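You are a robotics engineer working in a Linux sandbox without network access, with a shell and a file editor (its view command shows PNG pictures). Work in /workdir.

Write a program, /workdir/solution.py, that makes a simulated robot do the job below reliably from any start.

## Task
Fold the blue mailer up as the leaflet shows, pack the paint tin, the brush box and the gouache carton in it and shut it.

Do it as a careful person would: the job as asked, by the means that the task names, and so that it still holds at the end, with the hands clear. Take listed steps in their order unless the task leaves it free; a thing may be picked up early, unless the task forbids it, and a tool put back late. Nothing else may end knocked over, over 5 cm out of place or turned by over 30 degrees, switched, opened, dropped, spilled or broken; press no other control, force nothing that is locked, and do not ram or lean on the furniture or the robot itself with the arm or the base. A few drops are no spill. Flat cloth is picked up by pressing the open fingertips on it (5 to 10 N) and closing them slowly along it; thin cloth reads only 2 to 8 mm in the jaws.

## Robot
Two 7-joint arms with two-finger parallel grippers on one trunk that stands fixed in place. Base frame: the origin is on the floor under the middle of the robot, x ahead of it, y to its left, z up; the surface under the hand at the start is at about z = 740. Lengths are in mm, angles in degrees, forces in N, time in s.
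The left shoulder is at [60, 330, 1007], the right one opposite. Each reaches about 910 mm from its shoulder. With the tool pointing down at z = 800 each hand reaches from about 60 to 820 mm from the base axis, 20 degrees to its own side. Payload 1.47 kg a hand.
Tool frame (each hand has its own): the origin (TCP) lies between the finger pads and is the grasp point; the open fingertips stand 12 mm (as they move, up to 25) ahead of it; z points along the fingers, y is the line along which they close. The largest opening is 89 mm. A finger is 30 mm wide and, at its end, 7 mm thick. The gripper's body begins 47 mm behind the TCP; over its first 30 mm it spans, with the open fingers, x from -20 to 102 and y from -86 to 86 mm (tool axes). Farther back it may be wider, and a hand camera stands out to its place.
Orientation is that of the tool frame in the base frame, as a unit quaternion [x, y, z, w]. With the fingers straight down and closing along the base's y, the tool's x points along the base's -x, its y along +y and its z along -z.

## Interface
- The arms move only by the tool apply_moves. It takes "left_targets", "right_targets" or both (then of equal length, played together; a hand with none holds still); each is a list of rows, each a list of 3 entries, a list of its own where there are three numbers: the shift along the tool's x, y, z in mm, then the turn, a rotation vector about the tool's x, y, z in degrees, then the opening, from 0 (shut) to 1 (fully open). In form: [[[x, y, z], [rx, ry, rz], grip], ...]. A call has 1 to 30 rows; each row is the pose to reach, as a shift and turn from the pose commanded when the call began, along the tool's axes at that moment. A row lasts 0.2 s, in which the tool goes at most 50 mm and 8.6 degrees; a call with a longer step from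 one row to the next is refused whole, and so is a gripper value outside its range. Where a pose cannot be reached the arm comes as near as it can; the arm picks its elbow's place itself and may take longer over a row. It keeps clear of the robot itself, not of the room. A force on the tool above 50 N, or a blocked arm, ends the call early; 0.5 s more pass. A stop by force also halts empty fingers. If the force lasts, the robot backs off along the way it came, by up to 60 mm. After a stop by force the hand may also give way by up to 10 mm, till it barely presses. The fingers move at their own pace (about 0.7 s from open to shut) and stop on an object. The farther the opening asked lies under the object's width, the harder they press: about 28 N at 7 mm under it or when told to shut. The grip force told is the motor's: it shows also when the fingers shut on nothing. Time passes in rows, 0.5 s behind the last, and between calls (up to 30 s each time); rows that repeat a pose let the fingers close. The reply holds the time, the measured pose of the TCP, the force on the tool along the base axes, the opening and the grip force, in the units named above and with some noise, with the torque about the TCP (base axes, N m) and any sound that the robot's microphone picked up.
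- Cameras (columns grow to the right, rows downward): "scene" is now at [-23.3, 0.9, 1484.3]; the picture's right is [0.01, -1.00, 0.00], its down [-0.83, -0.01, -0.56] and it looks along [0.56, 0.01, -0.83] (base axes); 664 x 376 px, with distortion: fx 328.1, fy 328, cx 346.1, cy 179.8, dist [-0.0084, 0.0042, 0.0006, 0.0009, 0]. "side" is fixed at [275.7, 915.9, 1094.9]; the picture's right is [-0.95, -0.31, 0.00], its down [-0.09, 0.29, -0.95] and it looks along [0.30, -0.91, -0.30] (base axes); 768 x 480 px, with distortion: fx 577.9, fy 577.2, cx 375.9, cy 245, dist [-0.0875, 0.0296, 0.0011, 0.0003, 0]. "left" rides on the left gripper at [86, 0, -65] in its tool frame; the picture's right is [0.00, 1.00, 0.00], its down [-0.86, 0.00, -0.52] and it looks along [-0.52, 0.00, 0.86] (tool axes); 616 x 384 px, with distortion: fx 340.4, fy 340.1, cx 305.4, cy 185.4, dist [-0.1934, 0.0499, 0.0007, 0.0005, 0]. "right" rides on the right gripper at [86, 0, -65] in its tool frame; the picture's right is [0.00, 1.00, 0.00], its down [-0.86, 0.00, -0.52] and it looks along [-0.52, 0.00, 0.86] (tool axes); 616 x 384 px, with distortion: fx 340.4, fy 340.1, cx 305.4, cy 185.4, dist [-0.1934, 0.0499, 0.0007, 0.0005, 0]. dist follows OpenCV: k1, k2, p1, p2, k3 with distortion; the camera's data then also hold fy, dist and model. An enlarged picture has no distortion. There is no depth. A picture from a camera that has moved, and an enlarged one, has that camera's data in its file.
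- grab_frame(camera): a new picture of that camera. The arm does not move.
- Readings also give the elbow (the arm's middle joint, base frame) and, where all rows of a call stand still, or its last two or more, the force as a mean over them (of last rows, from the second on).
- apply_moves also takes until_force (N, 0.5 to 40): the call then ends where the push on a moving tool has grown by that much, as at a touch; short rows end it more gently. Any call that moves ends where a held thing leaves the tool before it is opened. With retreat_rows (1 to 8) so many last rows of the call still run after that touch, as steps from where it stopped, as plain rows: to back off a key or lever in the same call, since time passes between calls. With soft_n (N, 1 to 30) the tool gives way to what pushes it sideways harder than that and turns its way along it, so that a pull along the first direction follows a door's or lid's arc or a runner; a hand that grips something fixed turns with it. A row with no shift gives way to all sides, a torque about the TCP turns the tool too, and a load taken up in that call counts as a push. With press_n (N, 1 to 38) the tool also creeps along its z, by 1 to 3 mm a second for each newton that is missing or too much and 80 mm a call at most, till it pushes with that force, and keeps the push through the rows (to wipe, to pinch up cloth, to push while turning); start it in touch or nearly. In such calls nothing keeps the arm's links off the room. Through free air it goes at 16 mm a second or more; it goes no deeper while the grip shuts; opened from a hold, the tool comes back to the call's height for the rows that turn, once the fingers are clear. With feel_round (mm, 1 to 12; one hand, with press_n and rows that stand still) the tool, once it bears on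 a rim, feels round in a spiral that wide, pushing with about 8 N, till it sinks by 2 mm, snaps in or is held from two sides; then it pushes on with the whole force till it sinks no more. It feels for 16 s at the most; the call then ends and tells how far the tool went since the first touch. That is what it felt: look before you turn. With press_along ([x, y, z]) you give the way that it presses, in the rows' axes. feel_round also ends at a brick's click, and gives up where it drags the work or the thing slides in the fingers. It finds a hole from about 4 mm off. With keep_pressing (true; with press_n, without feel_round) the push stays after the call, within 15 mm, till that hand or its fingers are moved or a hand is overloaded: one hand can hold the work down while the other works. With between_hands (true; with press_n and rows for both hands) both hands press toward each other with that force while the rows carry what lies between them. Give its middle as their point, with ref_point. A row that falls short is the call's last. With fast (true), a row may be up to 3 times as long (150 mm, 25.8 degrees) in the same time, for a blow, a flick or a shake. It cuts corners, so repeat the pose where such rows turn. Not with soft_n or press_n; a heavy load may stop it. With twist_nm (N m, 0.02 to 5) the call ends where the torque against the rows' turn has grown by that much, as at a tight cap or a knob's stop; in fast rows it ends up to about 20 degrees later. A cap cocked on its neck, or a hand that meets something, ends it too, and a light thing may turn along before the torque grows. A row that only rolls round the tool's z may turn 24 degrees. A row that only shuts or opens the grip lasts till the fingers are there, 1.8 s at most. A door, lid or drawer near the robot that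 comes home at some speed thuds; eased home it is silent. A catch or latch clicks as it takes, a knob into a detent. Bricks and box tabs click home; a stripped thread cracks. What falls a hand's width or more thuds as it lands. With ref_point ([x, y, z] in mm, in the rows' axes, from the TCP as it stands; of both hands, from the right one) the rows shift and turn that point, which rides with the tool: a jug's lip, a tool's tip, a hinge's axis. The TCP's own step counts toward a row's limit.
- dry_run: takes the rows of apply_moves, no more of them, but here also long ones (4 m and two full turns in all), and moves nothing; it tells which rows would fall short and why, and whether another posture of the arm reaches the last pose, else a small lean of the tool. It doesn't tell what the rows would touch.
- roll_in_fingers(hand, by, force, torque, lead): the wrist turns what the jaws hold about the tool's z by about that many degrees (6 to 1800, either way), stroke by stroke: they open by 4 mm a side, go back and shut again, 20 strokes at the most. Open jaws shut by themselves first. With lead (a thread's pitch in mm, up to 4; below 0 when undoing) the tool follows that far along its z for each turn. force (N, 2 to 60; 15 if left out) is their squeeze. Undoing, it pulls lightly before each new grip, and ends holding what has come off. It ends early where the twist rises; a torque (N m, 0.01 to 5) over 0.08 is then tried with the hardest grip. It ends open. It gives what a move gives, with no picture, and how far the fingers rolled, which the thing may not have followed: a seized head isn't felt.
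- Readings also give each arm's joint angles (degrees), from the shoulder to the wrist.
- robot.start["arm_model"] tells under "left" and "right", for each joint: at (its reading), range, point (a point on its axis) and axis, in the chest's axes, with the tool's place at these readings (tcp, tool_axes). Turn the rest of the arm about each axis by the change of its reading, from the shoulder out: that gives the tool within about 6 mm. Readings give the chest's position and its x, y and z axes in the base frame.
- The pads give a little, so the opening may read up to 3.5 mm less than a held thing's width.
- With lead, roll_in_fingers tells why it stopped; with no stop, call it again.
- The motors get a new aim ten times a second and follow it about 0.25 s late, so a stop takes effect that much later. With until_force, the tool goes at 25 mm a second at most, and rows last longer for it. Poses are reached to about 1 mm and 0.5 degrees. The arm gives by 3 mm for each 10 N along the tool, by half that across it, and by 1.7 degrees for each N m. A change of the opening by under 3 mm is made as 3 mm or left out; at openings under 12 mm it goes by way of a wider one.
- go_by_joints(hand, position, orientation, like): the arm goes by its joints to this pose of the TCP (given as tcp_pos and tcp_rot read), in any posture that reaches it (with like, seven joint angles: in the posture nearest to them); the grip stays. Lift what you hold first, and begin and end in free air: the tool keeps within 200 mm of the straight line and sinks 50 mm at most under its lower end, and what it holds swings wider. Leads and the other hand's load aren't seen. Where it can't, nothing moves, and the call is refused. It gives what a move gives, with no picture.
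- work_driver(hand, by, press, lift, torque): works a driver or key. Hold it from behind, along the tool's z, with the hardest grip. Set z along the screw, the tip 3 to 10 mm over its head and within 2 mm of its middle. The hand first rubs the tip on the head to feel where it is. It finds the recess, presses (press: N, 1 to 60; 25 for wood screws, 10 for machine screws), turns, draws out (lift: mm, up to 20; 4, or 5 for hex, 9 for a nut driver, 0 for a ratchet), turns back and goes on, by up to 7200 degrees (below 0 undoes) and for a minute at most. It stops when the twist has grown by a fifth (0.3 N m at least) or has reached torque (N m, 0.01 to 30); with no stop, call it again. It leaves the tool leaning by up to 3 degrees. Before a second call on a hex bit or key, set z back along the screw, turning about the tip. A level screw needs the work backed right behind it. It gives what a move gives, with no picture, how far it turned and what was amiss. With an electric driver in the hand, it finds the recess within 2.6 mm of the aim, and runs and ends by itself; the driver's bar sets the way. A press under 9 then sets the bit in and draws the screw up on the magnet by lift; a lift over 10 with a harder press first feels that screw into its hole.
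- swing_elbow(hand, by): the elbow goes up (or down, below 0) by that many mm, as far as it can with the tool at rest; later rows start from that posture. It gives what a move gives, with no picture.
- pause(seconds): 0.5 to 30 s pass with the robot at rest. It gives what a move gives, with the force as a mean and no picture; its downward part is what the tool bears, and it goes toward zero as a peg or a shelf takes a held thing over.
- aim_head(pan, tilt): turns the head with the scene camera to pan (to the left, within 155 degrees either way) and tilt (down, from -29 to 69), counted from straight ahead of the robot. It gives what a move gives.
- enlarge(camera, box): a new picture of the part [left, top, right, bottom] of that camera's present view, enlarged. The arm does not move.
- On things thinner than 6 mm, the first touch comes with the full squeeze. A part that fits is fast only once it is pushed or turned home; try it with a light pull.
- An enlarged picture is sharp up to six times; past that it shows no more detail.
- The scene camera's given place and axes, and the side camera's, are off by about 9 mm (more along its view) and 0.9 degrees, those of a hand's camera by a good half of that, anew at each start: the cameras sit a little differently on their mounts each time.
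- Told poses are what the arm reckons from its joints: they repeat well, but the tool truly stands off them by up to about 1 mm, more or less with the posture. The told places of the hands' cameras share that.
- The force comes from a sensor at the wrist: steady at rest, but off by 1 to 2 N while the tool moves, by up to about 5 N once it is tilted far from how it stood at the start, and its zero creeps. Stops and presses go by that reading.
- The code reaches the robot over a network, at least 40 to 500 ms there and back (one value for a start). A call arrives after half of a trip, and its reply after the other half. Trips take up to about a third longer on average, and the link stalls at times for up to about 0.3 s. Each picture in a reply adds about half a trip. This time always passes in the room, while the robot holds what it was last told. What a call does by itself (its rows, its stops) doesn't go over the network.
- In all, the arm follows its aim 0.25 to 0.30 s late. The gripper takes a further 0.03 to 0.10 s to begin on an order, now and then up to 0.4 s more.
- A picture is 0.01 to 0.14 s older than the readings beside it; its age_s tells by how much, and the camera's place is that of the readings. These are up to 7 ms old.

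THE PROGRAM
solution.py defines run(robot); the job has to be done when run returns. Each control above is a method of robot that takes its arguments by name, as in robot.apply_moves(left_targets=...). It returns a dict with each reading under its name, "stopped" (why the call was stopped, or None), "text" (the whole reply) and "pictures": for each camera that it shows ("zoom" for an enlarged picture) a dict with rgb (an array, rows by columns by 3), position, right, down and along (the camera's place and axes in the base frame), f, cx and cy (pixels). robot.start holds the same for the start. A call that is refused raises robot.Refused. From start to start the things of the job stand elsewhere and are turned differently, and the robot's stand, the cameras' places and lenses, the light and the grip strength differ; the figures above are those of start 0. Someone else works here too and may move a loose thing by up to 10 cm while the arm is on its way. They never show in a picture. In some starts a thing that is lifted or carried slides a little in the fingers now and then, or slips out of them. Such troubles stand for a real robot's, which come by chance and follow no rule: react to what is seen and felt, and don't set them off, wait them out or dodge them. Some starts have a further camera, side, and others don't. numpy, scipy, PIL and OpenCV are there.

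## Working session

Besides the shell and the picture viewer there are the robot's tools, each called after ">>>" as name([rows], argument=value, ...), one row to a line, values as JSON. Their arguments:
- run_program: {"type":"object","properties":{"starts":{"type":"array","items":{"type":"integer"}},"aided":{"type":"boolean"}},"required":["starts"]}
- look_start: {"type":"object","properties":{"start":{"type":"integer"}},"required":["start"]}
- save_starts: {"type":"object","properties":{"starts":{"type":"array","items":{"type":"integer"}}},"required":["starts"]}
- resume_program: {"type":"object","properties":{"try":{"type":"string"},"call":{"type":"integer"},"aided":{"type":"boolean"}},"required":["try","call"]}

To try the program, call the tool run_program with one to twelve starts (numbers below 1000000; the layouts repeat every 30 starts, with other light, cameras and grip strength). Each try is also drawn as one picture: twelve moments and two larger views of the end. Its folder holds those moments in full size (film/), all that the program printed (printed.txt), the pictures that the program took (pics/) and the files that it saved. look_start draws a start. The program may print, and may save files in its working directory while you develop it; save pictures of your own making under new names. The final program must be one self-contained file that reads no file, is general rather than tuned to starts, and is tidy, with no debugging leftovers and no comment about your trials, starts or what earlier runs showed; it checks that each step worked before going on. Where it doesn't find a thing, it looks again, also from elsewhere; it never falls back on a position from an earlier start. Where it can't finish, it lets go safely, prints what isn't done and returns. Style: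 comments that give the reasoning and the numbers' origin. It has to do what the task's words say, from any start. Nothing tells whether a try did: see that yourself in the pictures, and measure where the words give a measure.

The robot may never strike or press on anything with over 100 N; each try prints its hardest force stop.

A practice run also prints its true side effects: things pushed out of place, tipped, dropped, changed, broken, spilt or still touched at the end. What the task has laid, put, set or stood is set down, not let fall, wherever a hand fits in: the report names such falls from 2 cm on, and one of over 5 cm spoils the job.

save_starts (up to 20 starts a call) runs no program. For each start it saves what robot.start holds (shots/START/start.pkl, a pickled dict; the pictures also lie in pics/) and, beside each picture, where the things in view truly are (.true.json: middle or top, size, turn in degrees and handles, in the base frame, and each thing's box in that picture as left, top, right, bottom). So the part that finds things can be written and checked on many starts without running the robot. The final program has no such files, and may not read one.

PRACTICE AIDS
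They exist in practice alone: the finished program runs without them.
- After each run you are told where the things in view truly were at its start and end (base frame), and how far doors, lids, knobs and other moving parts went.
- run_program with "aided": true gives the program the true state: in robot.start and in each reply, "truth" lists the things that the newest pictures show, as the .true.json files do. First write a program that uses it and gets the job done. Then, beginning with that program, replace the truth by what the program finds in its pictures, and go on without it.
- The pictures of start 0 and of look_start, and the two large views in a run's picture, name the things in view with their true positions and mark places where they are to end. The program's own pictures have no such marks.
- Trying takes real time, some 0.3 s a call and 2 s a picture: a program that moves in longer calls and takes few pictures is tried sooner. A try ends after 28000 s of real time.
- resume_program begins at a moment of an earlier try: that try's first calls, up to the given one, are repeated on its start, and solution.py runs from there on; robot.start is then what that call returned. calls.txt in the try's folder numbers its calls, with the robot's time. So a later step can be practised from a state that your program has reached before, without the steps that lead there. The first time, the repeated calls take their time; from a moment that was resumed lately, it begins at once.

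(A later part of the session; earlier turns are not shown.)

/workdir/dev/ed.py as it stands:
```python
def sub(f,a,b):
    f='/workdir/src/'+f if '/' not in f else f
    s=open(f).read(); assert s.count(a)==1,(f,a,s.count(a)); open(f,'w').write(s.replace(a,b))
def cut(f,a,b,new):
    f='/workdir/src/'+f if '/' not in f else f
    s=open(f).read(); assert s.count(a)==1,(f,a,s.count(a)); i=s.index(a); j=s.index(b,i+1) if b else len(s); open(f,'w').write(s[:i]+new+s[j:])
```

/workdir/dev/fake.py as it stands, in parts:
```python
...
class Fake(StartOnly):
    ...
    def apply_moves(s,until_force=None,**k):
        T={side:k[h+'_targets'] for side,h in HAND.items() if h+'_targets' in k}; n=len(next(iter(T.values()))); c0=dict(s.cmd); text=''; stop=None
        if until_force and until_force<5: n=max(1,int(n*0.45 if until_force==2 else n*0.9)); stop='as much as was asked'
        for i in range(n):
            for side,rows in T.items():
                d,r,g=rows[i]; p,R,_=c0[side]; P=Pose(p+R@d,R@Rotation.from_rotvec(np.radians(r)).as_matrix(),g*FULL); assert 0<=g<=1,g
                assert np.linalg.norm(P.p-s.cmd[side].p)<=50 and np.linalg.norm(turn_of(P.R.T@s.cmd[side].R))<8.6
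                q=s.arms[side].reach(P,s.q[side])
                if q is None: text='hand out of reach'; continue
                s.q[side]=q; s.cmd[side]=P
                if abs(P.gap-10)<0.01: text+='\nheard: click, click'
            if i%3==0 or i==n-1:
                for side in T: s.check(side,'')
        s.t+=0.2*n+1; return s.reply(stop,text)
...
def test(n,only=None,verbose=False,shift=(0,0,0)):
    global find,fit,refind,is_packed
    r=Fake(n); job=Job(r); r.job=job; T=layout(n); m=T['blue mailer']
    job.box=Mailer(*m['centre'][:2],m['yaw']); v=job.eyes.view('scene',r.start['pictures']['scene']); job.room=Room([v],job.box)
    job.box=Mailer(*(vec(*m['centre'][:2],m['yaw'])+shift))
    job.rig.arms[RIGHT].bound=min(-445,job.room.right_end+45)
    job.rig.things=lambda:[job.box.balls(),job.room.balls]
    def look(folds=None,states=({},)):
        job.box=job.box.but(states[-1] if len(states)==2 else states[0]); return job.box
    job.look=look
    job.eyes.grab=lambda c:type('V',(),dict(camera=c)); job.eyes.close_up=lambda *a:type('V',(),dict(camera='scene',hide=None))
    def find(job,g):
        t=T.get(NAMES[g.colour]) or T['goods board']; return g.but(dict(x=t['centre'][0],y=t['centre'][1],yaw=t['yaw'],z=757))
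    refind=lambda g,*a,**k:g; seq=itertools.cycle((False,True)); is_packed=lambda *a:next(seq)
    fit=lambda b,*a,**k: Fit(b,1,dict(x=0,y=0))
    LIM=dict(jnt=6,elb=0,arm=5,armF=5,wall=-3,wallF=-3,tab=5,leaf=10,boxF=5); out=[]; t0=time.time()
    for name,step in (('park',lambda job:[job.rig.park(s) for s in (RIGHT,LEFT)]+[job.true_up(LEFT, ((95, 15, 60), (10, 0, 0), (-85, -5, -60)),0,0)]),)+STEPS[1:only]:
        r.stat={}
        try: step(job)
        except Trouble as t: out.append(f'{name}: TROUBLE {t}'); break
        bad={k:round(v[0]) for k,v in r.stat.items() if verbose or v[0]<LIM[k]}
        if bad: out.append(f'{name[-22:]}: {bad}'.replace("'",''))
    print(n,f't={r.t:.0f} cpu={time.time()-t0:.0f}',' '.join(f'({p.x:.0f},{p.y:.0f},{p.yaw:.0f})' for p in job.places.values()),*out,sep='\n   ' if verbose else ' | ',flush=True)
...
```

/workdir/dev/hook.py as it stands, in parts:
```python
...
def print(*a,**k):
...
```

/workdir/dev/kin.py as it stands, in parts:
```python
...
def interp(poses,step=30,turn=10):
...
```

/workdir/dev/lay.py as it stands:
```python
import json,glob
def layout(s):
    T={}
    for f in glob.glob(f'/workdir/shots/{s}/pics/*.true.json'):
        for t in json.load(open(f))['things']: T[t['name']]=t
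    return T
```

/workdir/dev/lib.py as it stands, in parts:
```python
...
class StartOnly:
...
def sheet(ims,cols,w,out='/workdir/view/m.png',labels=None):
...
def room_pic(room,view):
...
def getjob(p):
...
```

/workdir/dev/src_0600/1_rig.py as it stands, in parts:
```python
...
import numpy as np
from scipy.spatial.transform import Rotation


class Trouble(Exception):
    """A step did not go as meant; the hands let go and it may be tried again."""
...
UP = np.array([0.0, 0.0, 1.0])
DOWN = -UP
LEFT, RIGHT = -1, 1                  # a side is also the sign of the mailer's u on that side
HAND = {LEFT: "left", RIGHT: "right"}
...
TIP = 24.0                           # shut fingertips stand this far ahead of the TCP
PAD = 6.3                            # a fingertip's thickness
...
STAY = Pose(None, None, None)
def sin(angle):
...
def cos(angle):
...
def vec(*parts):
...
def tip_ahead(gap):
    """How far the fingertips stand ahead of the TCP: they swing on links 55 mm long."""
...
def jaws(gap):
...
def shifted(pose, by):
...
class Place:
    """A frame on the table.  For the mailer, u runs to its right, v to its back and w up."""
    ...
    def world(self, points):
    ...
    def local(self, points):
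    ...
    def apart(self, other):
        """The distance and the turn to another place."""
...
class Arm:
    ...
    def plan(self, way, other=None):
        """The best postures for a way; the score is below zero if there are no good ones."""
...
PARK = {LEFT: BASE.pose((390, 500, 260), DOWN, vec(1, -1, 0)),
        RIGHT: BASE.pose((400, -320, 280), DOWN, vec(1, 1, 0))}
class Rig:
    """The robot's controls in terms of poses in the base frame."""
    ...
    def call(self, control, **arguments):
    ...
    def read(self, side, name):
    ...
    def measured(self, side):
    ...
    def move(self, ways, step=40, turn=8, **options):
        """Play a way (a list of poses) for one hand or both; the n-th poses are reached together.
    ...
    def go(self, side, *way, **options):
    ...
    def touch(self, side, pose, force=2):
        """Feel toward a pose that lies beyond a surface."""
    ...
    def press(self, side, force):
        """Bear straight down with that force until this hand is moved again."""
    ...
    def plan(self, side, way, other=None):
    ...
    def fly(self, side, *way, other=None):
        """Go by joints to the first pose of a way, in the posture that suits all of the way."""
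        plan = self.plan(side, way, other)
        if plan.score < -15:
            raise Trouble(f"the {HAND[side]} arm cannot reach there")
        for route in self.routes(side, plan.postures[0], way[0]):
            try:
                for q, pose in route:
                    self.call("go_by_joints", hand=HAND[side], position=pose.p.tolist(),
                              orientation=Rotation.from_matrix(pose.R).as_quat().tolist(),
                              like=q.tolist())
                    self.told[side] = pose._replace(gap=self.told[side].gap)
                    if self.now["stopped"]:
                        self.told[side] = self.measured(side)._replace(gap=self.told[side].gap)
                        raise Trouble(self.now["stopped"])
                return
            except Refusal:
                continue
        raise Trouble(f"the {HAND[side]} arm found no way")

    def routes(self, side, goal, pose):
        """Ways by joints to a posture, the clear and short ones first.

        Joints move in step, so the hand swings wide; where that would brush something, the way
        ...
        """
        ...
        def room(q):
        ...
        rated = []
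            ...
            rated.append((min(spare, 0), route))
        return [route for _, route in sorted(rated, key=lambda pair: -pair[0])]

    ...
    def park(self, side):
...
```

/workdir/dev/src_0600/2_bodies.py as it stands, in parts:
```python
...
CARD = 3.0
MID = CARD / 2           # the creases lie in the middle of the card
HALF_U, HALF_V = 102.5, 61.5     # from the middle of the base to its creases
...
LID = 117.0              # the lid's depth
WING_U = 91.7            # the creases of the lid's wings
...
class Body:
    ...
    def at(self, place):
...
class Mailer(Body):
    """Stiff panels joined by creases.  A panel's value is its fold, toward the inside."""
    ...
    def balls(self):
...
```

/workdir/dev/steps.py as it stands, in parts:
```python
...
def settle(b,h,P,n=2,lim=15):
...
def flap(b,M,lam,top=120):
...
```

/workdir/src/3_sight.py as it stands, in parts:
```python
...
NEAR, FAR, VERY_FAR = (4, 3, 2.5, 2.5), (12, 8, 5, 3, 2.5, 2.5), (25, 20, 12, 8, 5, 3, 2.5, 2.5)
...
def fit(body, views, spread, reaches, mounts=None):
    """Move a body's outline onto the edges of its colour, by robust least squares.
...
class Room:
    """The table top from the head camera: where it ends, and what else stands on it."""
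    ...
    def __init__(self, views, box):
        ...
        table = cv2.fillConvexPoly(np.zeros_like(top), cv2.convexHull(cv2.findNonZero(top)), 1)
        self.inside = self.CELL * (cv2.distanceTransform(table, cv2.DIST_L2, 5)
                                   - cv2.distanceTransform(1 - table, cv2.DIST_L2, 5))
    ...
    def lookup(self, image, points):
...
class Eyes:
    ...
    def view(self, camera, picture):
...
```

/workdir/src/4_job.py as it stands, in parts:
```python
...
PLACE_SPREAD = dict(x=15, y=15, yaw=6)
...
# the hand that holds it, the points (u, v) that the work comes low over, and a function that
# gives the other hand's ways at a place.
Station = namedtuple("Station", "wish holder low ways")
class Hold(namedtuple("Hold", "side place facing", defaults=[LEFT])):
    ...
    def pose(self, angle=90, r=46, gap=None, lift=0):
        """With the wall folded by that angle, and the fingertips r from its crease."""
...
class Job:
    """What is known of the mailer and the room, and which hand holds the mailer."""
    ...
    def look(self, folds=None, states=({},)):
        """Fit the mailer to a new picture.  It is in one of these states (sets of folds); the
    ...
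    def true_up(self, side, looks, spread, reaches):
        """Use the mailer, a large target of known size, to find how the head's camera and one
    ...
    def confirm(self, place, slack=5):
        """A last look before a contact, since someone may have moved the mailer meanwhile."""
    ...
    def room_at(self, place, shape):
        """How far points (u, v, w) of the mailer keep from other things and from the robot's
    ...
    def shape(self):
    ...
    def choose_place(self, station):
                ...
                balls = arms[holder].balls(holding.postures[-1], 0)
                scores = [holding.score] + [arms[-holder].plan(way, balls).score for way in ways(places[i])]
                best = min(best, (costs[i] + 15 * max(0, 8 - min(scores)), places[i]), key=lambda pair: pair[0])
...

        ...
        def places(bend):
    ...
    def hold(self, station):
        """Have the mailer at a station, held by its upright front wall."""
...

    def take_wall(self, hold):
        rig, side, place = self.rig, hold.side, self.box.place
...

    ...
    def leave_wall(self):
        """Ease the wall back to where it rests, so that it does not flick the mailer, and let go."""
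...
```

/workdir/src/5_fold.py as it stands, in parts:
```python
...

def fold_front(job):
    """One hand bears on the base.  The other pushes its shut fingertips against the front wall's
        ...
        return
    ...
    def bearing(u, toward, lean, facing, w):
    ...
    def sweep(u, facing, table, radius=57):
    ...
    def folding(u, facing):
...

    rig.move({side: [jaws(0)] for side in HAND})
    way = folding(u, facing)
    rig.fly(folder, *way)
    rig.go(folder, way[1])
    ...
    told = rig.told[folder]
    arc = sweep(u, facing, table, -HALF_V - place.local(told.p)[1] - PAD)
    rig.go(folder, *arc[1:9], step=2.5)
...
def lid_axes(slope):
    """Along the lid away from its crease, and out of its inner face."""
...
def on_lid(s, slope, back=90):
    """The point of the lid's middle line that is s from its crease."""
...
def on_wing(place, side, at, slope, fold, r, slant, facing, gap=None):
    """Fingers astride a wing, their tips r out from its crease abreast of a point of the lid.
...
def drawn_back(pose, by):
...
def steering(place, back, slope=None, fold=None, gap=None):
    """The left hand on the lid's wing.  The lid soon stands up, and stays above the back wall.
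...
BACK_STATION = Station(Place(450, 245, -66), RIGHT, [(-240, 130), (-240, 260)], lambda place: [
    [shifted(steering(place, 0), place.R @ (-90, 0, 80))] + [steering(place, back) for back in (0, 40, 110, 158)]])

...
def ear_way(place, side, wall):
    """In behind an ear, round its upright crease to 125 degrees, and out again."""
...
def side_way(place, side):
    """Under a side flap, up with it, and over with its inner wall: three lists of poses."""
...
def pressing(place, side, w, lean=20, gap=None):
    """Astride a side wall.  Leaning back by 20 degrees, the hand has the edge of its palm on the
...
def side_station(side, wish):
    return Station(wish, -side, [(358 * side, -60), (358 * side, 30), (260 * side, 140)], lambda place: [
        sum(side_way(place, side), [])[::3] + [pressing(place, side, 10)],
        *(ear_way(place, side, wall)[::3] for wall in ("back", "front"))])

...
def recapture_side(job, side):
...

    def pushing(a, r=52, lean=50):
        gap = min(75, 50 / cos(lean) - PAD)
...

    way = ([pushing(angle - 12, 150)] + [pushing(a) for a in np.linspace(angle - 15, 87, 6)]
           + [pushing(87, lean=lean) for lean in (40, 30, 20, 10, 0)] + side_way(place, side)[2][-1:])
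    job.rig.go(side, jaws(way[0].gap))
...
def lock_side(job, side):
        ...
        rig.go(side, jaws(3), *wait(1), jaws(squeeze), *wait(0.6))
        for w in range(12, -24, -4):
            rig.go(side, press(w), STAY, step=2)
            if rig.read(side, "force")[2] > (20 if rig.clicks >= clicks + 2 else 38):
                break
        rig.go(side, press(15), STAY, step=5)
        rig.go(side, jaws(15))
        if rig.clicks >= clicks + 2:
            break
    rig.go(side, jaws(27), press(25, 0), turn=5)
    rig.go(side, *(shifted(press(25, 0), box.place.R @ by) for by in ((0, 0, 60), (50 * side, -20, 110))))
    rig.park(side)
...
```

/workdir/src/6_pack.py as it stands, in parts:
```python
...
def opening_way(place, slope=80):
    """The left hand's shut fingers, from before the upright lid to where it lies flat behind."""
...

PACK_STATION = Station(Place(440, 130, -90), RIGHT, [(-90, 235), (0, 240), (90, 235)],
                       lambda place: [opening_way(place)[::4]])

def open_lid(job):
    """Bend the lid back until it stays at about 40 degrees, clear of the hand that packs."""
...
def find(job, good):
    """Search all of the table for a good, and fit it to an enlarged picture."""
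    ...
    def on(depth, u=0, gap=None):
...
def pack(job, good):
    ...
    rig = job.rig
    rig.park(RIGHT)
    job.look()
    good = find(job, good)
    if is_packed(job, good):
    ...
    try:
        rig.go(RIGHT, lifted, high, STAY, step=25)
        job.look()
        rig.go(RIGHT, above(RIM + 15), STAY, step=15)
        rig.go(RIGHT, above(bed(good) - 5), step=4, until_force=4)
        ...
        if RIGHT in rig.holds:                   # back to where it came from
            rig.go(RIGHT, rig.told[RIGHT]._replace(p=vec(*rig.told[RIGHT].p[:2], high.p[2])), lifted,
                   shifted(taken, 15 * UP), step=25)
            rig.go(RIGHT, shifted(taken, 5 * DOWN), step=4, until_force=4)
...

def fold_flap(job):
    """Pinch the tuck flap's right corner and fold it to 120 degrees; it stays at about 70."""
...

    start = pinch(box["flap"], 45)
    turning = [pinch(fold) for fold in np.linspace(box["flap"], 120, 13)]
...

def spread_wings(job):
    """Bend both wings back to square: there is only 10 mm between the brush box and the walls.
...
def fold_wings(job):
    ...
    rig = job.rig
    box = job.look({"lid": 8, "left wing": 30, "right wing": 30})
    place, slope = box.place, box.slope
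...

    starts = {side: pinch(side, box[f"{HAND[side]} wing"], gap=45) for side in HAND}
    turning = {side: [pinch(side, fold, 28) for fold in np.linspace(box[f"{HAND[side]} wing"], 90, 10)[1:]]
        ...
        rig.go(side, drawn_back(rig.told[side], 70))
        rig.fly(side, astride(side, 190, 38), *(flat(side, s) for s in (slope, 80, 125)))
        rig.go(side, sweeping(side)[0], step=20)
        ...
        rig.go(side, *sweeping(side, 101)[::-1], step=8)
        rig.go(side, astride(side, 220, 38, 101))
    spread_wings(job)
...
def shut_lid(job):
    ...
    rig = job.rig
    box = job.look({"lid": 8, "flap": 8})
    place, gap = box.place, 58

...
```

```bash
cd /workdir; export OMP_NUM_THREADS=1; cat > /tmp/e.py <<'E'
exec(open('/workdir/dev/ed.py').read())
cut('5_fold.py','def fold_front(job):','    rig.move({side: [jaws(0)] for side in HAND})\n    way = folding','''def bearing(place, u, toward, lean, facing, w):
    """Shut fingers on the base.  They lean out of the other hand's way, and bear on the long edge
    of the lower fingertip."""
    out = vec(sin(toward), cos(toward), 0)
    return place.pose((u, 35, w), -out * sin(lean) + DOWN * cos(lean), facing * np.cross(UP, out), 0,
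                      (0, PAD * facing, TIP))


def pushing(place, u, facing, v, w, lean=0):
    """Shut fingers that push toward the back; the point is the tip of the leading one."""
    return place.pose((u, v, w), vec(0, sin(lean), -cos(lean)), vec(facing, 0, 0), 0, (0, -PAD * facing, TIP))


def front_arc(push, table=0, radius=57):
    """It stays under the front wall's edge; at its end the hand leans, to clear the wall's top."""
    return [push(-HALF_V - np.interp(a, (20, 50), (radius, 57)) * cos(a) - MID * sin(a),
                 table + np.interp(a, (40, 70), (61, 58)) * sin(a), np.interp(a, (50, 90), (0, 25)))
            for a in range(0, 106, 5)]


def front_way(push):
    return ([push(-142, 85), push(-142, 25), push(-138, 0)] + front_arc(push)[7::7]
            + [push(-110, 62, 25), push(-135, 62, 20), push(-140, 105, 15)])


def share_front(rig, place):
    """Which hand is to fold the front wall, and how both hands are to stand.

    Returns the score, that hand's side, the two hands' pose functions, and the balls that the
    folding arm sweeps.
    """
    best = (-99,)
    for side, u, facing in itertools.product(HAND, (45, -45), (1, -1)):
        push = partial(pushing, place, u, facing)
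        fold = rig.plan(side, front_way(push))
        if fold.score > best[0]:
            swept = np.vstack([rig.arms[side].balls(q, 0) for q in fold.postures[2:-1]])
            for toward, lean, camera in ((-90 * side, 8, -side), (-90 * side, 25, -side), (-45 * side, 25, -side),
                                         (0, 15, 1), (0, 15, -1)):
                bear = partial(bearing, place, u, toward, lean, camera)
                score = min(rig.plan(-side, [bear(70), bear(3)], swept).score, fold.score) - lean / 15
                if score > best[0]:
                    best = (score, side, push, bear, swept)
    return best


def push_back(job):
    """Push the flat mailer away from the robot, with one hand against each side flap."""
    rig, place = job.rig, job.box.place
    way = max(by for by in range(0, 71, 10)
              if by == 0 or job.room_at(Place(*place.world((0, by, 0))[:2], place.yaw), job.shape()) > 10)
    pushes = {}
    for side in HAND:
        pushes[side] = push = max((partial(pushing, place, 205 * side, facing) for facing in (1, -1)),
                                  key=lambda push: rig.plan(side, [push(-75, 70), push(0, 0)]).score)
        rig.fly(side, push(-75, 70), push(-75, 0), push(0, 0))
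    rig.move({side: [push(-75, 20)] for side, push in pushes.items()})
    job.confirm(place)
    for side, push in pushes.items():
        rig.go(side, push(-75, 7), STAY, STAY)
        rig.touch(side, push(-75, -15))
        rig.go(side, shifted(rig.told[side], 0.7 * UP))
    ends = {side: shifted(rig.told[side], place.R[:, 1] * (75 - HALF_V + way)) for side in HAND}
    rig.move({side: [end, STAY, shifted(end, place.R @ (0, -10, 10)), shifted(end, 70 * UP)]
              for side, end in ends.items()}, step=10)
    job.box = job.box.at(Place(*place.world((0, way, 0))[:2], place.yaw))
    for side in HAND:
        rig.park(side)


def fold_front(job):
    """One hand bears on the base.  The other pushes its shut fingertips against the front wall's
    edge, lifts that by friction, and sweeps the wall over."""
    rig = job.rig
    if job.look({"front": 20})["front"] > 42:
        return
    rig.move({side: [jaws(0)] for side in HAND})
    share = share_front(rig, job.box.place)
    if share[0] < 0 and job.box["x"] < 450:      # no room for a hand between it and a shoulder
        push_back(job)
        share = share_front(rig, job.look().place)
    if share[0] < -10:
        raise Trouble("the mailer lies out of reach")
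    _, folder, push, bear, swept = share
    holder, place = -folder, job.box.place

''')
sub('5_fold.py','''    rig.move({side: [jaws(0)] for side in HAND})
    way = folding(u, facing)
''','''    way = front_way(push)
''')
sub('5_fold.py','arc = sweep(u, facing, table, ','arc = front_arc(push, table, ')
sub('5_fold.py','''    def pushing(a, r=52, lean=50):''','''    def righting(a, r=52, lean=50):''')
sub('5_fold.py','''[pushing(angle - 12, 150)] + [pushing(a) for''','''[righting(angle - 12, 150)] + [righting(a) for''')
sub('5_fold.py','''[pushing(87, lean=lean)''','''[righting(87, lean=lean)''')
E
python3 /tmp/e.py; cat > dev/t23.py <<'E'
exec(open('/workdir/dev/lib.py').read())
for n in map(int,sys.argv[1:]):
    r=StartOnly(n); rig=Rig(r); m=layout(n)['blue mailer']; P=Place(*m['centre'][:2],m['yaw'])
    for s,h in HAND.items(): rig.now={**rig.now,h+'_joint angles':rig.arms[s].plan([PARK[s]]).postures[0],h+'_opening':0}
    o=f'{n} ({P.x:.0f},{P.y:.0f},{P.yaw:.0f})'
    for by in (0,35,70):
        Q=Place(*P.world((0,by,0))[:2],P.yaw); b=share_front(rig,Q); o+=f' | {by}: {b[0]:.0f}'+(f' {HAND[b[1]][0]} u{b[2].args[1]} {b[3].args[2:4]}' if len(b)>1 else '')
        if b[0]>5: break
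    print(o,flush=True)
E
(python3 dev/t23.py $(seq 0 14) > /tmp/a.txt &  python3 dev/t23.py $(seq 15 29) > /tmp/b.txt; wait); cat /tmp/a.txt /tmp/b.txt
```

```text
0 (510,226,-120) | 0: 13 r u45 (-45, 25)
1 (410,220,-149) | 0: 13 l u-45 (0, 15)
2 (402,117,-103) | 0: 18 r u45 (-45, 25)
3 (581,255,-71) | 0: 18 r u45 (-45, 25)
4 (595,258,-88) | 0: 14 r u45 (-45, 25)
5 (579,260,-72) | 0: 18 r u45 (-45, 25)
6 (481,225,-81) | 0: 18 r u-45 (-45, 25)
7 (516,285,-71) | 0: 18 r u45 (-45, 25)
8 (535,232,-113) | 0: 13 r u45 (-45, 25)
9 (527,219,-64) | 0: 19 r u-45 (0, 15)
10 (532,275,-62) | 0: 19 r u45 (0, 15)
11 (474,235,-126) | 0: 11 r u45 (-45, 25)
12 (450,284,-117) | 0: 7 r u45 (-45, 25)
13 (522,204,-29) | 0: 19 r u45 (0, 15)
14 (429,302,-121) | 0: 4 l u-45 (90, 25) | 35: 8 l u-45 (90, 25)
15 (387,173,-83) | 0: 19 r u45 (0, 15)
16 (452,117,-150) | 0: 15 l u-45 (0, 15)
17 (405,244,-82) | 0: 19 r u45 (0, 15)
18 (471,167,-76) | 0: 18 r u-45 (0, 15)
19 (567,270,-76) | 0: 18 r u45 (-45, 25)
20 (346,109,-120) | 0: 18 r u45 (-45, 25)
21 (383,99,-80) | 0: 19 r u-45 (0, 15)
22 (554,261,-114) | 0: 13 r u45 (-45, 25)
23 (345,241,-103) | 0: -6 r u45 (-45, 25) | 35: 9 r u45 (-45, 25)
24 (391,235,-81) | 0: 19 r u45 (0, 15)
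25 (468,216,-104) | 0: 18 r u45 (-45, 25)
26 (382,194,-82) | 0: 19 r u-45 (0, 15)
27 (503,281,-80) | 0: 18 r u45 (-45, 25)
28 (427,207,-105) | 0: 18 r u45 (-45, 25)
29 (496,195,-43) | 0: 19 r u45 (0, 15)
```

```bash
cd /workdir; export OMP_NUM_THREADS=1; cat > dev/t24.py <<'E'
exec(open('/workdir/dev/lib.py').read())
j=getjob('/workdir/runs/076_start3/state_12.pkl'); rig=j.rig
def ways(place,slope=35,slant=24):
    def fl(fold, gap=None):
        along = lid_axes(slope + fold)[0]
        return place.pose(on_lid(LID, slope) + 30 * along + (62, 0, 0),-vec(cos(slant), 0, 0) - along * sin(slant), -along, gap)
    def pinch(side, fold, slope=slope, gap=None): return on_wing(place, side, on_lid(71, slope), slope, fold, 25, 18, 1, gap)
    def astride(side, u, height, slope=slope, spare=4):
        along, inward = lid_axes(slope); gap = height + CARD + spare
        return place.pose(on_lid(71, slope) + (gap / 2 - MID - spare) * inward + (side * u, 0, 0), vec(-side, 0, 0), -along, gap, (0, 0, tip_ahead(gap)))
    def hook(side, fold, slope=98):
        pose = on_wing(place, side, on_lid(62, slope), slope, 78, 40, 48, -1, 45)
        return shifted(pose, place.R @ (side * (9.2 + 59 * cos(fold)), 0, 0))
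    W=[(1,[drawn_back(fl(0,45),100)]+[fl(f) for f in (0,60,120)])]
    for s in (1,-1):
        W+=[(s,[drawn_back(pinch(s,0,gap=45),90),pinch(s,0),pinch(s,45,28),pinch(s,90,28)]),(s,[astride(s,190,38)]+[astride(s,61,6,q,0) for q in (35,80,125)]+[astride(s,220,38,101)]),(s,[drawn_back(hook(s,113),80),hook(s,87)])]
    return W
for y in map(int,sys.argv[1:]):
  for yaw in (-104,-97,-90,-83,-76):
    print(y,yaw,' | '.join(f'{x}: '+' '.join(f'{rig.arms[s].plan(w).score:.0f}' for s,w in ways(Place(x,y,yaw))) for x in (380,410,440,470,500)),flush=True)
E
(python3 dev/t24.py 70 > /tmp/a.txt &  python3 dev/t24.py 130 > /tmp/b.txt; wait); cat /tmp/a.txt /tmp/b.txt
```

```text
70 -104 380: 5 -27 -17 10 20 20 3 | 410: 6 -26 -15 12 15 20 7 | 440: 7 -26 -13 18 -99 20 10 | 470: 7 -26 -12 20 -99 20 12 | 500: 7 -27 -12 20 -99 16 15
70 -97 380: 14 -11 -21 7 20 20 -0 | 410: 13 -11 -19 8 20 20 5 | 440: 18 -11 -19 17 18 20 11 | 470: 18 -11 -19 17 11 20 8 | 500: 14 -12 -19 20 -99 20 7
70 -90 380: 20 4 -19 5 20 20 -99 | 410: 20 2 -19 6 20 20 7 | 440: 18 -1 -19 16 20 20 13 | 470: 6 -3 -19 17 20 20 14 | 500: -99 -4 -19 20 15 20 16
70 -83 380: 20 16 -12 3 18 19 -3 | 410: 14 15 -13 14 20 20 3 | 440: -99 14 -13 16 20 20 8 | 470: -99 11 -13 19 20 20 13 | 500: -99 -2 -14 20 20 20 15
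70 -76 380: -99 19 -6 14 15 16 10 | 410: -99 19 -7 16 18 18 11 | 440: -99 11 -8 17 20 20 11 | 470: -99 -99 -8 17 20 20 13 | 500: -99 -99 -9 16 20 20 15
130 -104 380: 15 17 14 20 18 20 6 | 410: 16 17 16 20 5 20 -2 | 440: 17 16 18 20 -99 20 12 | 470: 18 15 19 20 -99 18 15 | 500: 19 14 20 20 -99 5 17
130 -97 380: 19 20 18 20 20 20 -3 | 410: 20 20 19 20 20 20 -5 | 440: 20 19 20 20 14 20 7 | 470: 20 18 20 20 -99 20 13 | 500: 17 17 20 20 -99 20 14
130 -90 380: 20 20 20 16 20 20 3 | 410: 20 19 20 19 20 20 9 | 440: 18 19 20 20 20 20 9 | 470: 6 18 20 20 17 20 9 | 500: -99 18 20 20 5 20 7
130 -83 380: 20 19 20 14 19 20 -4 | 410: 13 19 20 18 20 20 -0 | 440: -99 18 20 20 20 20 10 | 470: -99 17 20 20 20 20 14 | 500: -99 9 20 20 20 20 13
130 -76 380: -99 19 20 16 16 18 -99 | 410: -99 18 20 19 19 19 -99 | 440: -99 13 20 20 20 20 1 | 470: -99 -99 20 20 20 20 7 | 500: -99 -99 20 20 20 20 13
```

```bash
cd /workdir; export OMP_NUM_THREADS=1; cat > /tmp/e.py <<'E'
exec(open('/workdir/dev/ed.py').read())
# table's near edge
sub('1_rig.py','from scipy.spatial.transform import Rotation\n','from scipy.spatial.transform import Rotation\nfrom scipy.stats import theilslopes\n')
sub('3_sight.py','''        self.inside = self.CELL''','''        # A table leg can pass for its top, so the near edge is the line that most columns agree on.
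        columns = np.flatnonzero(top.sum(axis=0) > 40)
        slope, row = theilslopes(np.argmax((top | card)[:, columns], axis=0), columns, method="joint")[:2]
        table[np.arange(table.shape[0])[:, None] < row + slope * np.arange(table.shape[1])] = 0
        self.inside = self.CELL''')
# routes
cut('1_rig.py','        for route in self.routes(side, plan.postures[0], way[0]):','    def routes(self','''        for route in self.routes(side, plan.postures[0], way[0]):
            for leg, (q, pose) in enumerate(route):
                try:
                    self.call("go_by_joints", hand=HAND[side], position=pose.p.tolist(),
                              orientation=Rotation.from_matrix(pose.R).as_quat().tolist(), like=q.tolist())
                except Refusal:
                    if leg:                      # the other routes do not begin here
                        raise
                    break
                self.told[side] = pose._replace(gap=self.told[side].gap)
                if self.now["stopped"]:
                    self.told[side] = self.measured(side)._replace(gap=self.told[side].gap)
                    raise Trouble(self.now["stopped"])
            else:
                return
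        raise Trouble(f"the {HAND[side]} arm found no way")

''')
sub('1_rig.py','"""Ways by joints to a posture, the clear and short ones first.','"""The clearest ways by joints to a posture, the short ones first.')
sub('1_rig.py','''        return [route for _, route in sorted(rated, key=lambda pair: -pair[0])]''','''        rated.sort(key=lambda pair: -pair[0])
        return [route for spare, route in rated if spare > rated[0][0] - 8]''')
# stations
sub('4_job.py',"gives the other hand's ways at a place.","gives the work's ways at a place, each with the side of its hand.")
sub('4_job.py','''                scores = [holding.score] + [arms[-holder].plan(way, balls).score for way in ways(places[i])]''',
'''                scores = [holding.score] + [arms[side].plan(way, None if side == holder else balls).score
                                            for side, way in ways(places[i])]''')
sub('4_job.py','''    def take_wall(self, hold):''','''    def settle(self, station):
        """Look at the mailer, and bring it back to its station if it has been moved off it."""
        shift, turn = self.look().place.apart(self.places[station.wish])
        if shift > 20 or turn > 4:
            self.hold(station)
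            self.leave_wall()
            self.look()

    def take_wall(self, hold):''')
sub('5_fold.py','''    [shifted(steering(place, 0), place.R @ (-90, 0, 80))] + [steering(place, back) for back in (0, 40, 110, 158)]])''',
'''    (LEFT, [shifted(steering(place, 0), place.R @ (-90, 0, 80)), *(steering(place, a) for a in (0, 40, 110, 158))])])''')
sub('5_fold.py','''        sum(side_way(place, side), [])[::3] + [pressing(place, side, 10)],
        *(ear_way(place, side, wall)[::3] for wall in ("back", "front"))])''','''        (side, sum(side_way(place, side), [])[::3] + [pressing(place, side, 10)]),
        *((side, ear_way(place, side, wall)[::3]) for wall in ("back", "front"))])''')
sub('5_fold.py','if share[0] < 0 and','if share[0] < 3 and')
# lock
cut('5_fold.py','        for w in range(12, -24, -4):','    rig.go(side, jaws(27), press(25, 0)','''        for w in range(12, -24, -4):
            rig.go(side, press(w), STAY, step=2)
            if rig.clicks >= clicks + 2 or rig.read(side, "force")[2] > 38:
                break
        rig.go(side, press(15), STAY, step=5)
        rig.go(side, jaws(16))
        if rig.clicks >= clicks + 2:
            rig.press(side, 32)                  # the click comes 10 degrees before the top is level
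            break
''')
# pack
cut('6_pack.py','PACK_STATION = Station(','def open_lid','''def packing_ways(place):
    """The ways at the packing place that come nearest to the arms' limits."""
    yield LEFT, opening_way(place)[::4]
    yield RIGHT, [on_flap_corner(place, RIGHT, 35, fold) for fold in (0, 60, 120)]
    for side in HAND:
        yield side, [drawn_back(on_wing_middle(place, side, 35, 0), 90), on_wing_middle(place, side, 28, 90)]
        yield side, [astride(place, side, slope, u, 6) for slope, u in ((35, 190), (35, 61), (125, 61), (101, 220))]


PACK_STATION = Station(Place(440, 140, -93), RIGHT, [(-90, 235), (0, 240), (90, 235)], packing_ways)


''')
sub('6_pack.py','''    job.look()
    job.true_up(RIGHT''','''    job.settle(PACK_STATION)
    job.true_up(RIGHT''')
sub('6_pack.py','''    rig.park(RIGHT)
    job.look()
    good = find(job, good)''','''    job.settle(PACK_STATION)
    good = find(job, good)''')
sub('6_pack.py','''    try:
        rig.go(RIGHT, lifted, high, STAY, step=25)
''','''    # From farther back than the tray, the straight way would graze a wing: so come in from the side.
    aside, behind, _ = job.box.place.local(lifted.p)
    way = [lifted]
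    if behind > 0 and abs(aside) > HALF_U:
        way.append(shifted(high, job.box.place.R[:, 0] * math.copysign(max(abs(aside), 260), aside)))
    try:
        rig.go(RIGHT, *way, high, STAY, step=25)
''')
sub('6_pack.py','''high.p[2])), lifted,
''','''high.p[2])), *way[::-1],
''')
cut('6_pack.py','def fold_flap(job):','    start = pinch(box["flap"], 45)','''def on_flap_corner(place, side, slope, fold, gap=None):
    along = lid_axes(slope + fold)[0]
    return place.pose(on_lid(LID, slope) + 30 * along + (62 * side, 0, 0),
                      vec(-side * cos(24), 0, 0) - along * sin(24), -along, gap)


def on_wing_middle(place, side, slope, fold, gap=None):
    return on_wing(place, side, on_lid(71, slope), slope, fold, 25, 18, 1, gap)


def astride(place, side, slope, u, height, spare=4):
    """One finger sweeps a wing, this high over the lid; the other lies behind the lid as an anvil."""
    along, inward = lid_axes(slope)
    gap = height + CARD + spare
    return place.pose(on_lid(71, slope) + (gap / 2 - MID - spare) * inward + (side * u, 0, 0),
                      vec(-side, 0, 0), -along, gap, (0, 0, tip_ahead(gap)))


def fold_flap(job):
    """Pinch a corner of the tuck flap and fold it to 120 degrees; it stays at about 70."""
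    rig = job.rig
    job.settle(PACK_STATION)
    box = job.look({"lid": 8, "flap": 12}, ({"flap": 0}, {"flap": 60}))
    if box["flap"] > 58:
        return
    place, slope = box.place, box.slope
    side = max((RIGHT, LEFT), key=lambda side: min(8, rig.plan(
        side, [on_flap_corner(place, side, slope, fold) for fold in (0, 60, 120)]).score))
    pinch = partial(on_flap_corner, place, side, slope)
''')
s=open('/workdir/src/6_pack.py').read(); i=s.index('    start = pinch(box["flap"], 45)'); j=s.index('def spread_wings')
s=s[:i]+s[i:j].replace('RIGHT','side')+s[j:]; open('/workdir/src/6_pack.py','w').write(s)
cut('6_pack.py','''    box = job.look({"lid": 8, "left wing": 30''','    starts = {side','''    job.settle(PACK_STATION)
    box = job.look({"lid": 8, "left wing": 30, "right wing": 30})
    place, slope = box.place, box.slope

    def pinch(side, fold, slope=slope, gap=None):
        return on_wing_middle(place, side, slope, fold, gap)

    def sweeping(side, slope=slope):
        # The anvil must not slide under load, or it curls up: so the hand first goes all the way
        # in, on the wing's arc, and only then shuts.
        at = partial(astride, place, side, slope)
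        return ([at(135, 38)] + [at(WING_U + 46 * cos(fold), 46 * sin(fold) - 1) for fold in range(70, 131, 15)]
                + [at(61, height, 0) for height in (30, 24, 18, 12)])

    def flat(side, slope):
        return astride(place, side, slope, 61, 6, 0)._replace(gap=0)

''')
sub('6_pack.py','astride(side, 190, 38)','astride(place, side, slope, 190, 38)')
sub('6_pack.py','astride(side, 220, 38, 101)','astride(place, side, 101, 220, 38)')
sub('6_pack.py','''    box = job.look({"lid": 8, "flap": 8})
    place, gap''','''    job.settle(PACK_STATION)
    box = job.look({"lid": 8, "flap": 8})
    place, gap''')
E
python3 /tmp/e.py; cat > dev/t25.py <<'E'
exec(open('/workdir/dev/lib.py').read())
ims=[]
for n in range(30):
    r=StartOnly(n); job=Job(r); m=layout(n)['blue mailer']; box=Mailer(*m['centre'][:2],m['yaw']); v=job.eyes.view('scene',r.start['pictures']['scene']); box=fit(box,[v],PLACE_SPREAD,VERY_FAR).body
    ims.append(room_pic(Room([v],box),v)[100:])
sheet(ims,5,330,labels=list(range(30)))
E
python3 dev/t25.py
```

```text
(no output)
```

View /workdir/view/m.png

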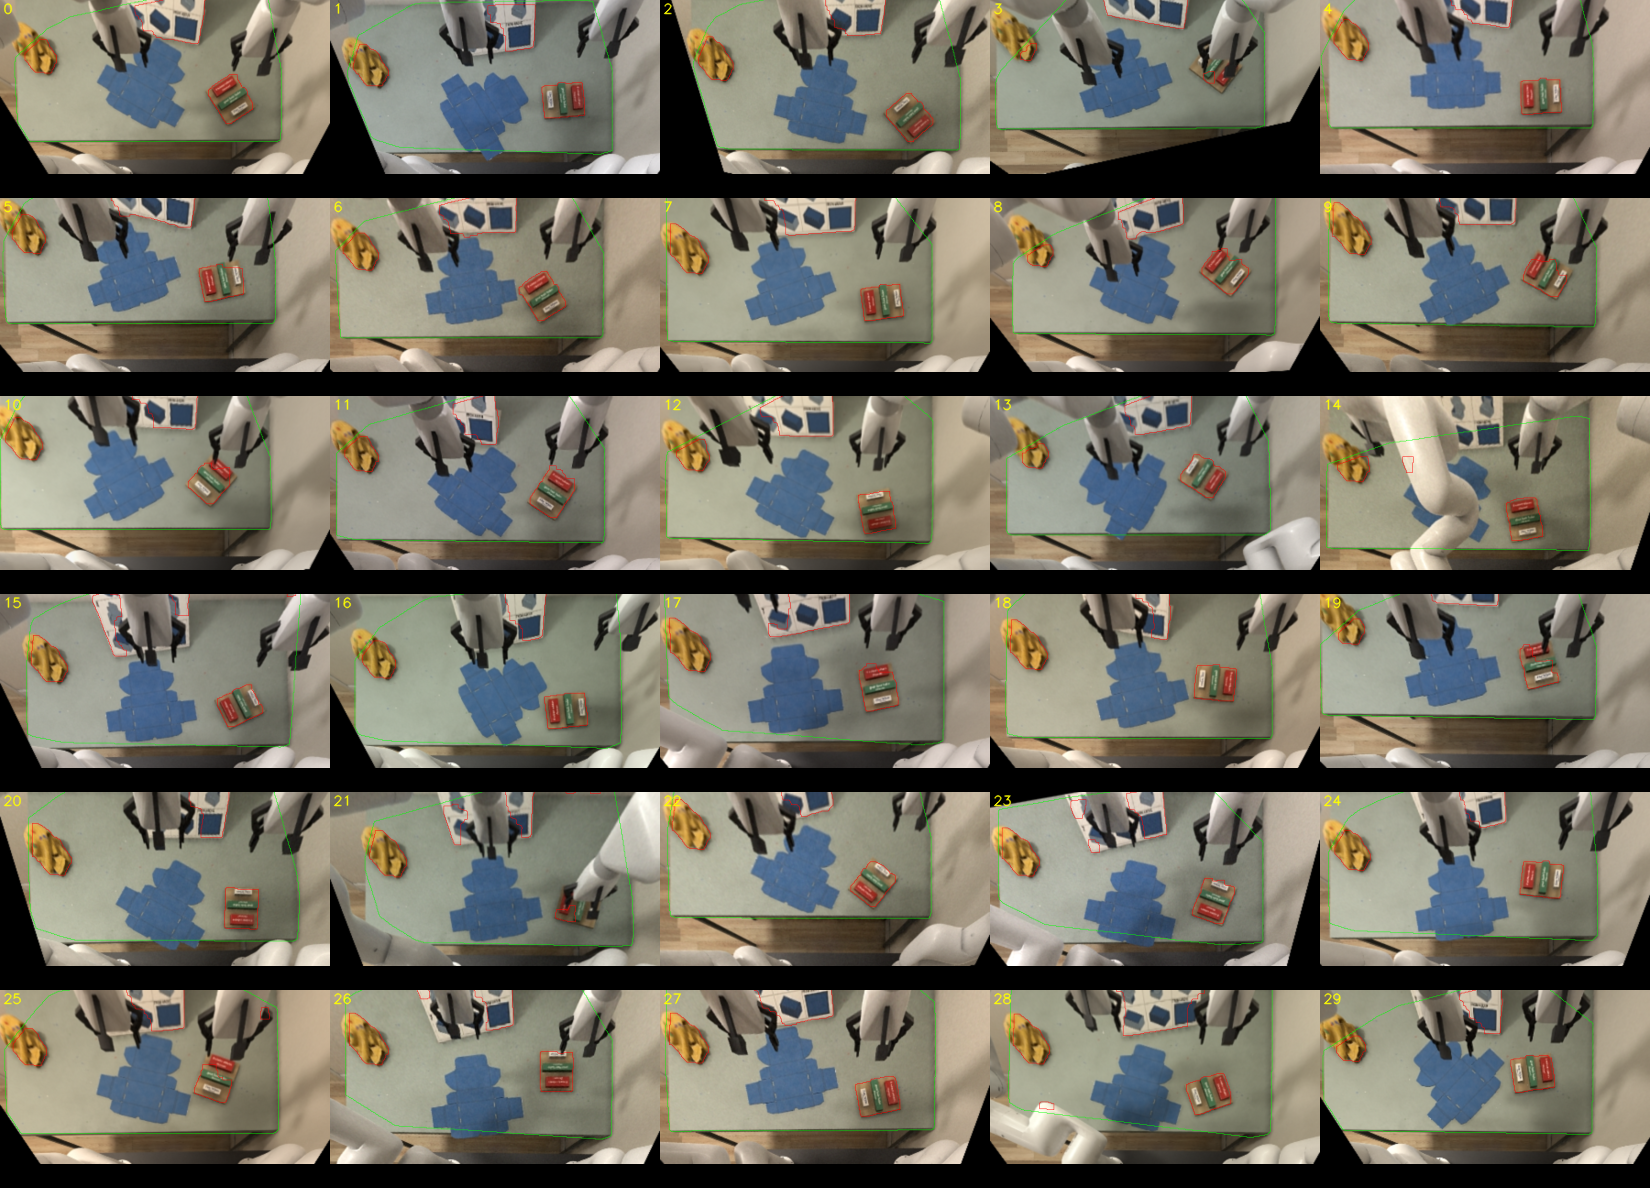

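```bash
cd /workdir; export OMP_NUM_THREADS=1; cat > /tmp/e.py <<'E'
exec(open('/workdir/dev/ed.py').read())
sub('5_fold.py','def share_front(rig, place):','def share_front(job):')
sub('5_fold.py','''    best = (-99,)
''','''    rig, place, best = job.rig, job.box.place, (-99,)
''')
sub('5_fold.py','''        if fold.score > best[0]:
            swept''','''        footing = job.room.lookup(job.room.inside, place.world((u, -145, 0)))      # it starts on the table
        if min(fold.score, footing) > best[0]:
            swept''')
sub('5_fold.py','.score, fold.score) - lean / 15','.score, fold.score, footing) - lean / 15')
cut('5_fold.py','def push_back(job):','def fold_front','''def push_back(job):
    """Push the flat mailer away from the robot, with one hand against each side flap."""
    rig, place = job.rig, job.box.place
    for by in range(70, 0, -10):
        goal = Place(*place.world((0, by, 0))[:2], place.yaw)
        if goal.x < 570 and job.room_at(goal, job.shape()) > 10:
            break
    else:
        return
    ways = {}
    for side in HAND:
        corners = ((-77, 70), (-77, 20), (-77, 1), (by - HALF_V, 1), (by - 77, 10), (by - 77, 70))
        ways[side] = max(([pushing(place, 205 * side, facing, *corner) for corner in corners] for facing in (1, -1)),
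                         key=lambda way: rig.plan(side, way).score)
        rig.fly(side, *ways[side])
    rig.move({side: way[1:2] for side, way in ways.items()})
    job.confirm(place)
    rig.move({side: [way[2], STAY, way[3], STAY, *way[4:]] for side, way in ways.items()}, step=10)
    job.box = job.box.at(goal)
    for side in HAND:
        rig.park(side)
    job.look()


''')
cut('5_fold.py','    share = share_front(rig, job.box.place)','    if share[0] < -10','''    share = share_front(job)
    if share[0] < 3:                             # too near a shoulder, or the table's edge
        push_back(job)
        share = share_front(job)
''')
E
python3 /tmp/e.py; sed -i 's/job.look=look/job.look=look; job.confirm=lambda *a:None/' dev/fake.py; sed -i "s/if abs(P.gap-10)<0.01/if abs(P.gap-8)<0.01/" dev/fake.py; (python3 dev/fake.py $(seq 0 2 28) > /tmp/a.txt 2>&1 &  python3 dev/fake.py $(seq 1 2 29) > /tmp/b.txt 2>&1; wait); cat /tmp/a.txt /tmp/b.txt | sort -n | cut -c1-400
```

```text
0 | t=673 cpu=27 | (450,245,-66) (430,230,-112) (475,300,-112) (440,140,-93) | ing the left side wall: {arm: -2}
1 | t=676 cpu=26 | (450,245,-66) (430,230,-112) (475,300,-112) (440,140,-93) | ing the left side wall: {arm: -2}
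2 | t=672 cpu=28 | (450,245,-66) (430,230,-112) (475,300,-112) (440,140,-93) | ing the left side wall: {arm: -2}
3 | t=675 cpu=33 | (450,245,-66) (445,200,-112) (475,300,-112) (440,140,-93) | ing the left side wall: {arm: -2}
4 | t=679 cpu=36 | (465,245,-66) (445,230,-105) (475,300,-112) (440,140,-93) | ding up the front wall: {arm: 4} | ing the left side wall: {arm: -2}
5 | t=675 cpu=37 | (480,245,-66) (460,230,-105) (475,300,-112) (440,140,-93) | ing the left side wall: {arm: -2}
6 | t=679 cpu=28 | (450,245,-66) (430,230,-112) (475,300,-112) (425,140,-93) | ing the left side wall: {arm: -2} | olding the lids wings: {jnt: -1}
7 | t=676 cpu=33 | (450,245,-66) (430,230,-112) (475,300,-112) (440,140,-93) | ing the left side wall: {arm: -2}
8 | t=675 cpu=27 | (450,245,-66) (430,230,-112) (475,300,-112) (440,140,-93) | ing the left side wall: {arm: -2}
9 | t=675 cpu=34 | (465,245,-66) (445,230,-105) (475,300,-112) (440,140,-93) | ing the left side wall: {arm: -2}
10 | t=679 cpu=34 | (450,245,-66) (430,230,-112) (475,300,-112) (440,140,-93) | ing the left side wall: {arm: -2}
11 | t=672 cpu=24 | (450,245,-66) (430,230,-112) (475,300,-112) (440,140,-93) | ing the left side wall: {arm: -2}
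12 | t=668 cpu=29 | (450,245,-66) (430,230,-112) (475,300,-112) (440,140,-93) | ding up the front wall: {arm: -1} | ing the left side wall: {arm: -2}
13 | t=670 cpu=29 | (450,245,-66) (430,230,-112) (475,300,-112) (440,140,-93) | ing the left side wall: {arm: -2}
14 | t=671 cpu=21 | (450,245,-66) (460,260,-112) (445,330,-112) (440,140,-93) | ing the left side wall: {arm: -2}
15 | t=674 cpu=23 | (375,275,-66) (430,230,-112) (475,300,-112) (440,140,-93) | ing the left side wall: {arm: -2}
16 | t=672 cpu=25 | (450,245,-66) (430,230,-112) (475,300,-112) (440,140,-93) | ing the left side wall: {arm: -2}
17 | t=676 cpu=29 | (390,275,-66) (430,230,-112) (475,300,-112) (440,140,-93) | ing the left side wall: {arm: -2}
18 | t=684 cpu=21 | (450,245,-66) (430,230,-112) (475,300,-112) (440,140,-93) | ing the left side wall: {arm: -2}
19 | t=668 cpu=30 | (480,245,-66) (475,230,-112) (475,300,-112) (440,140,-93) | ing the left side wall: {arm: -2}
20 | t=684 cpu=26 | (450,245,-66) (430,230,-112) (475,300,-112) (440,140,-93) | ing the left side wall: {arm: -2}
21 | t=680 cpu=22 | (420,245,-66) (430,230,-112) (475,300,-112) (440,140,-93) | ing the left side wall: {arm: -2}
22 | t=671 cpu=29 | (465,245,-66) (460,230,-105) (475,300,-112) (440,140,-93) | ing the left side wall: {arm: -2}
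23 | t=693 cpu=27 | (420,245,-66) (430,230,-112) (475,300,-112) (440,140,-93) | ding up the front wall: {arm: -6, armF: 2} | ing the left side wall: {arm: -2}
24 | t=700 cpu=30 | (450,245,-66) (430,230,-112) (475,300,-112) (440,140,-93) | ding up the front wall: {jnt: 5} | ing the left side wall: {arm: -2}
25 | t=667 cpu=23 | (450,245,-66) (430,230,-112) (475,300,-112) (440,140,-93) | ing the left side wall: {arm: -2}
26 | t=704 cpu=25 | (450,245,-66) (430,230,-112) (475,300,-112) (440,140,-93) | ding up the front wall: {jnt: 2} | ing the left side wall: {arm: -2}
27 | t=671 cpu=31 | (450,245,-66) (430,230,-112) (475,300,-112) (440,140,-93) | ing the left side wall: {arm: -2}
28 | t=693 cpu=30 | (450,245,-66) (430,230,-112) (475,300,-112) (440,140,-93) | ing the left side wall: {arm: -2}
29 | t=682 cpu=23 | (450,245,-66) (430,230,-112) (475,300,-112) (440,140,-93) | ing the left side wall: {arm: -2}
```

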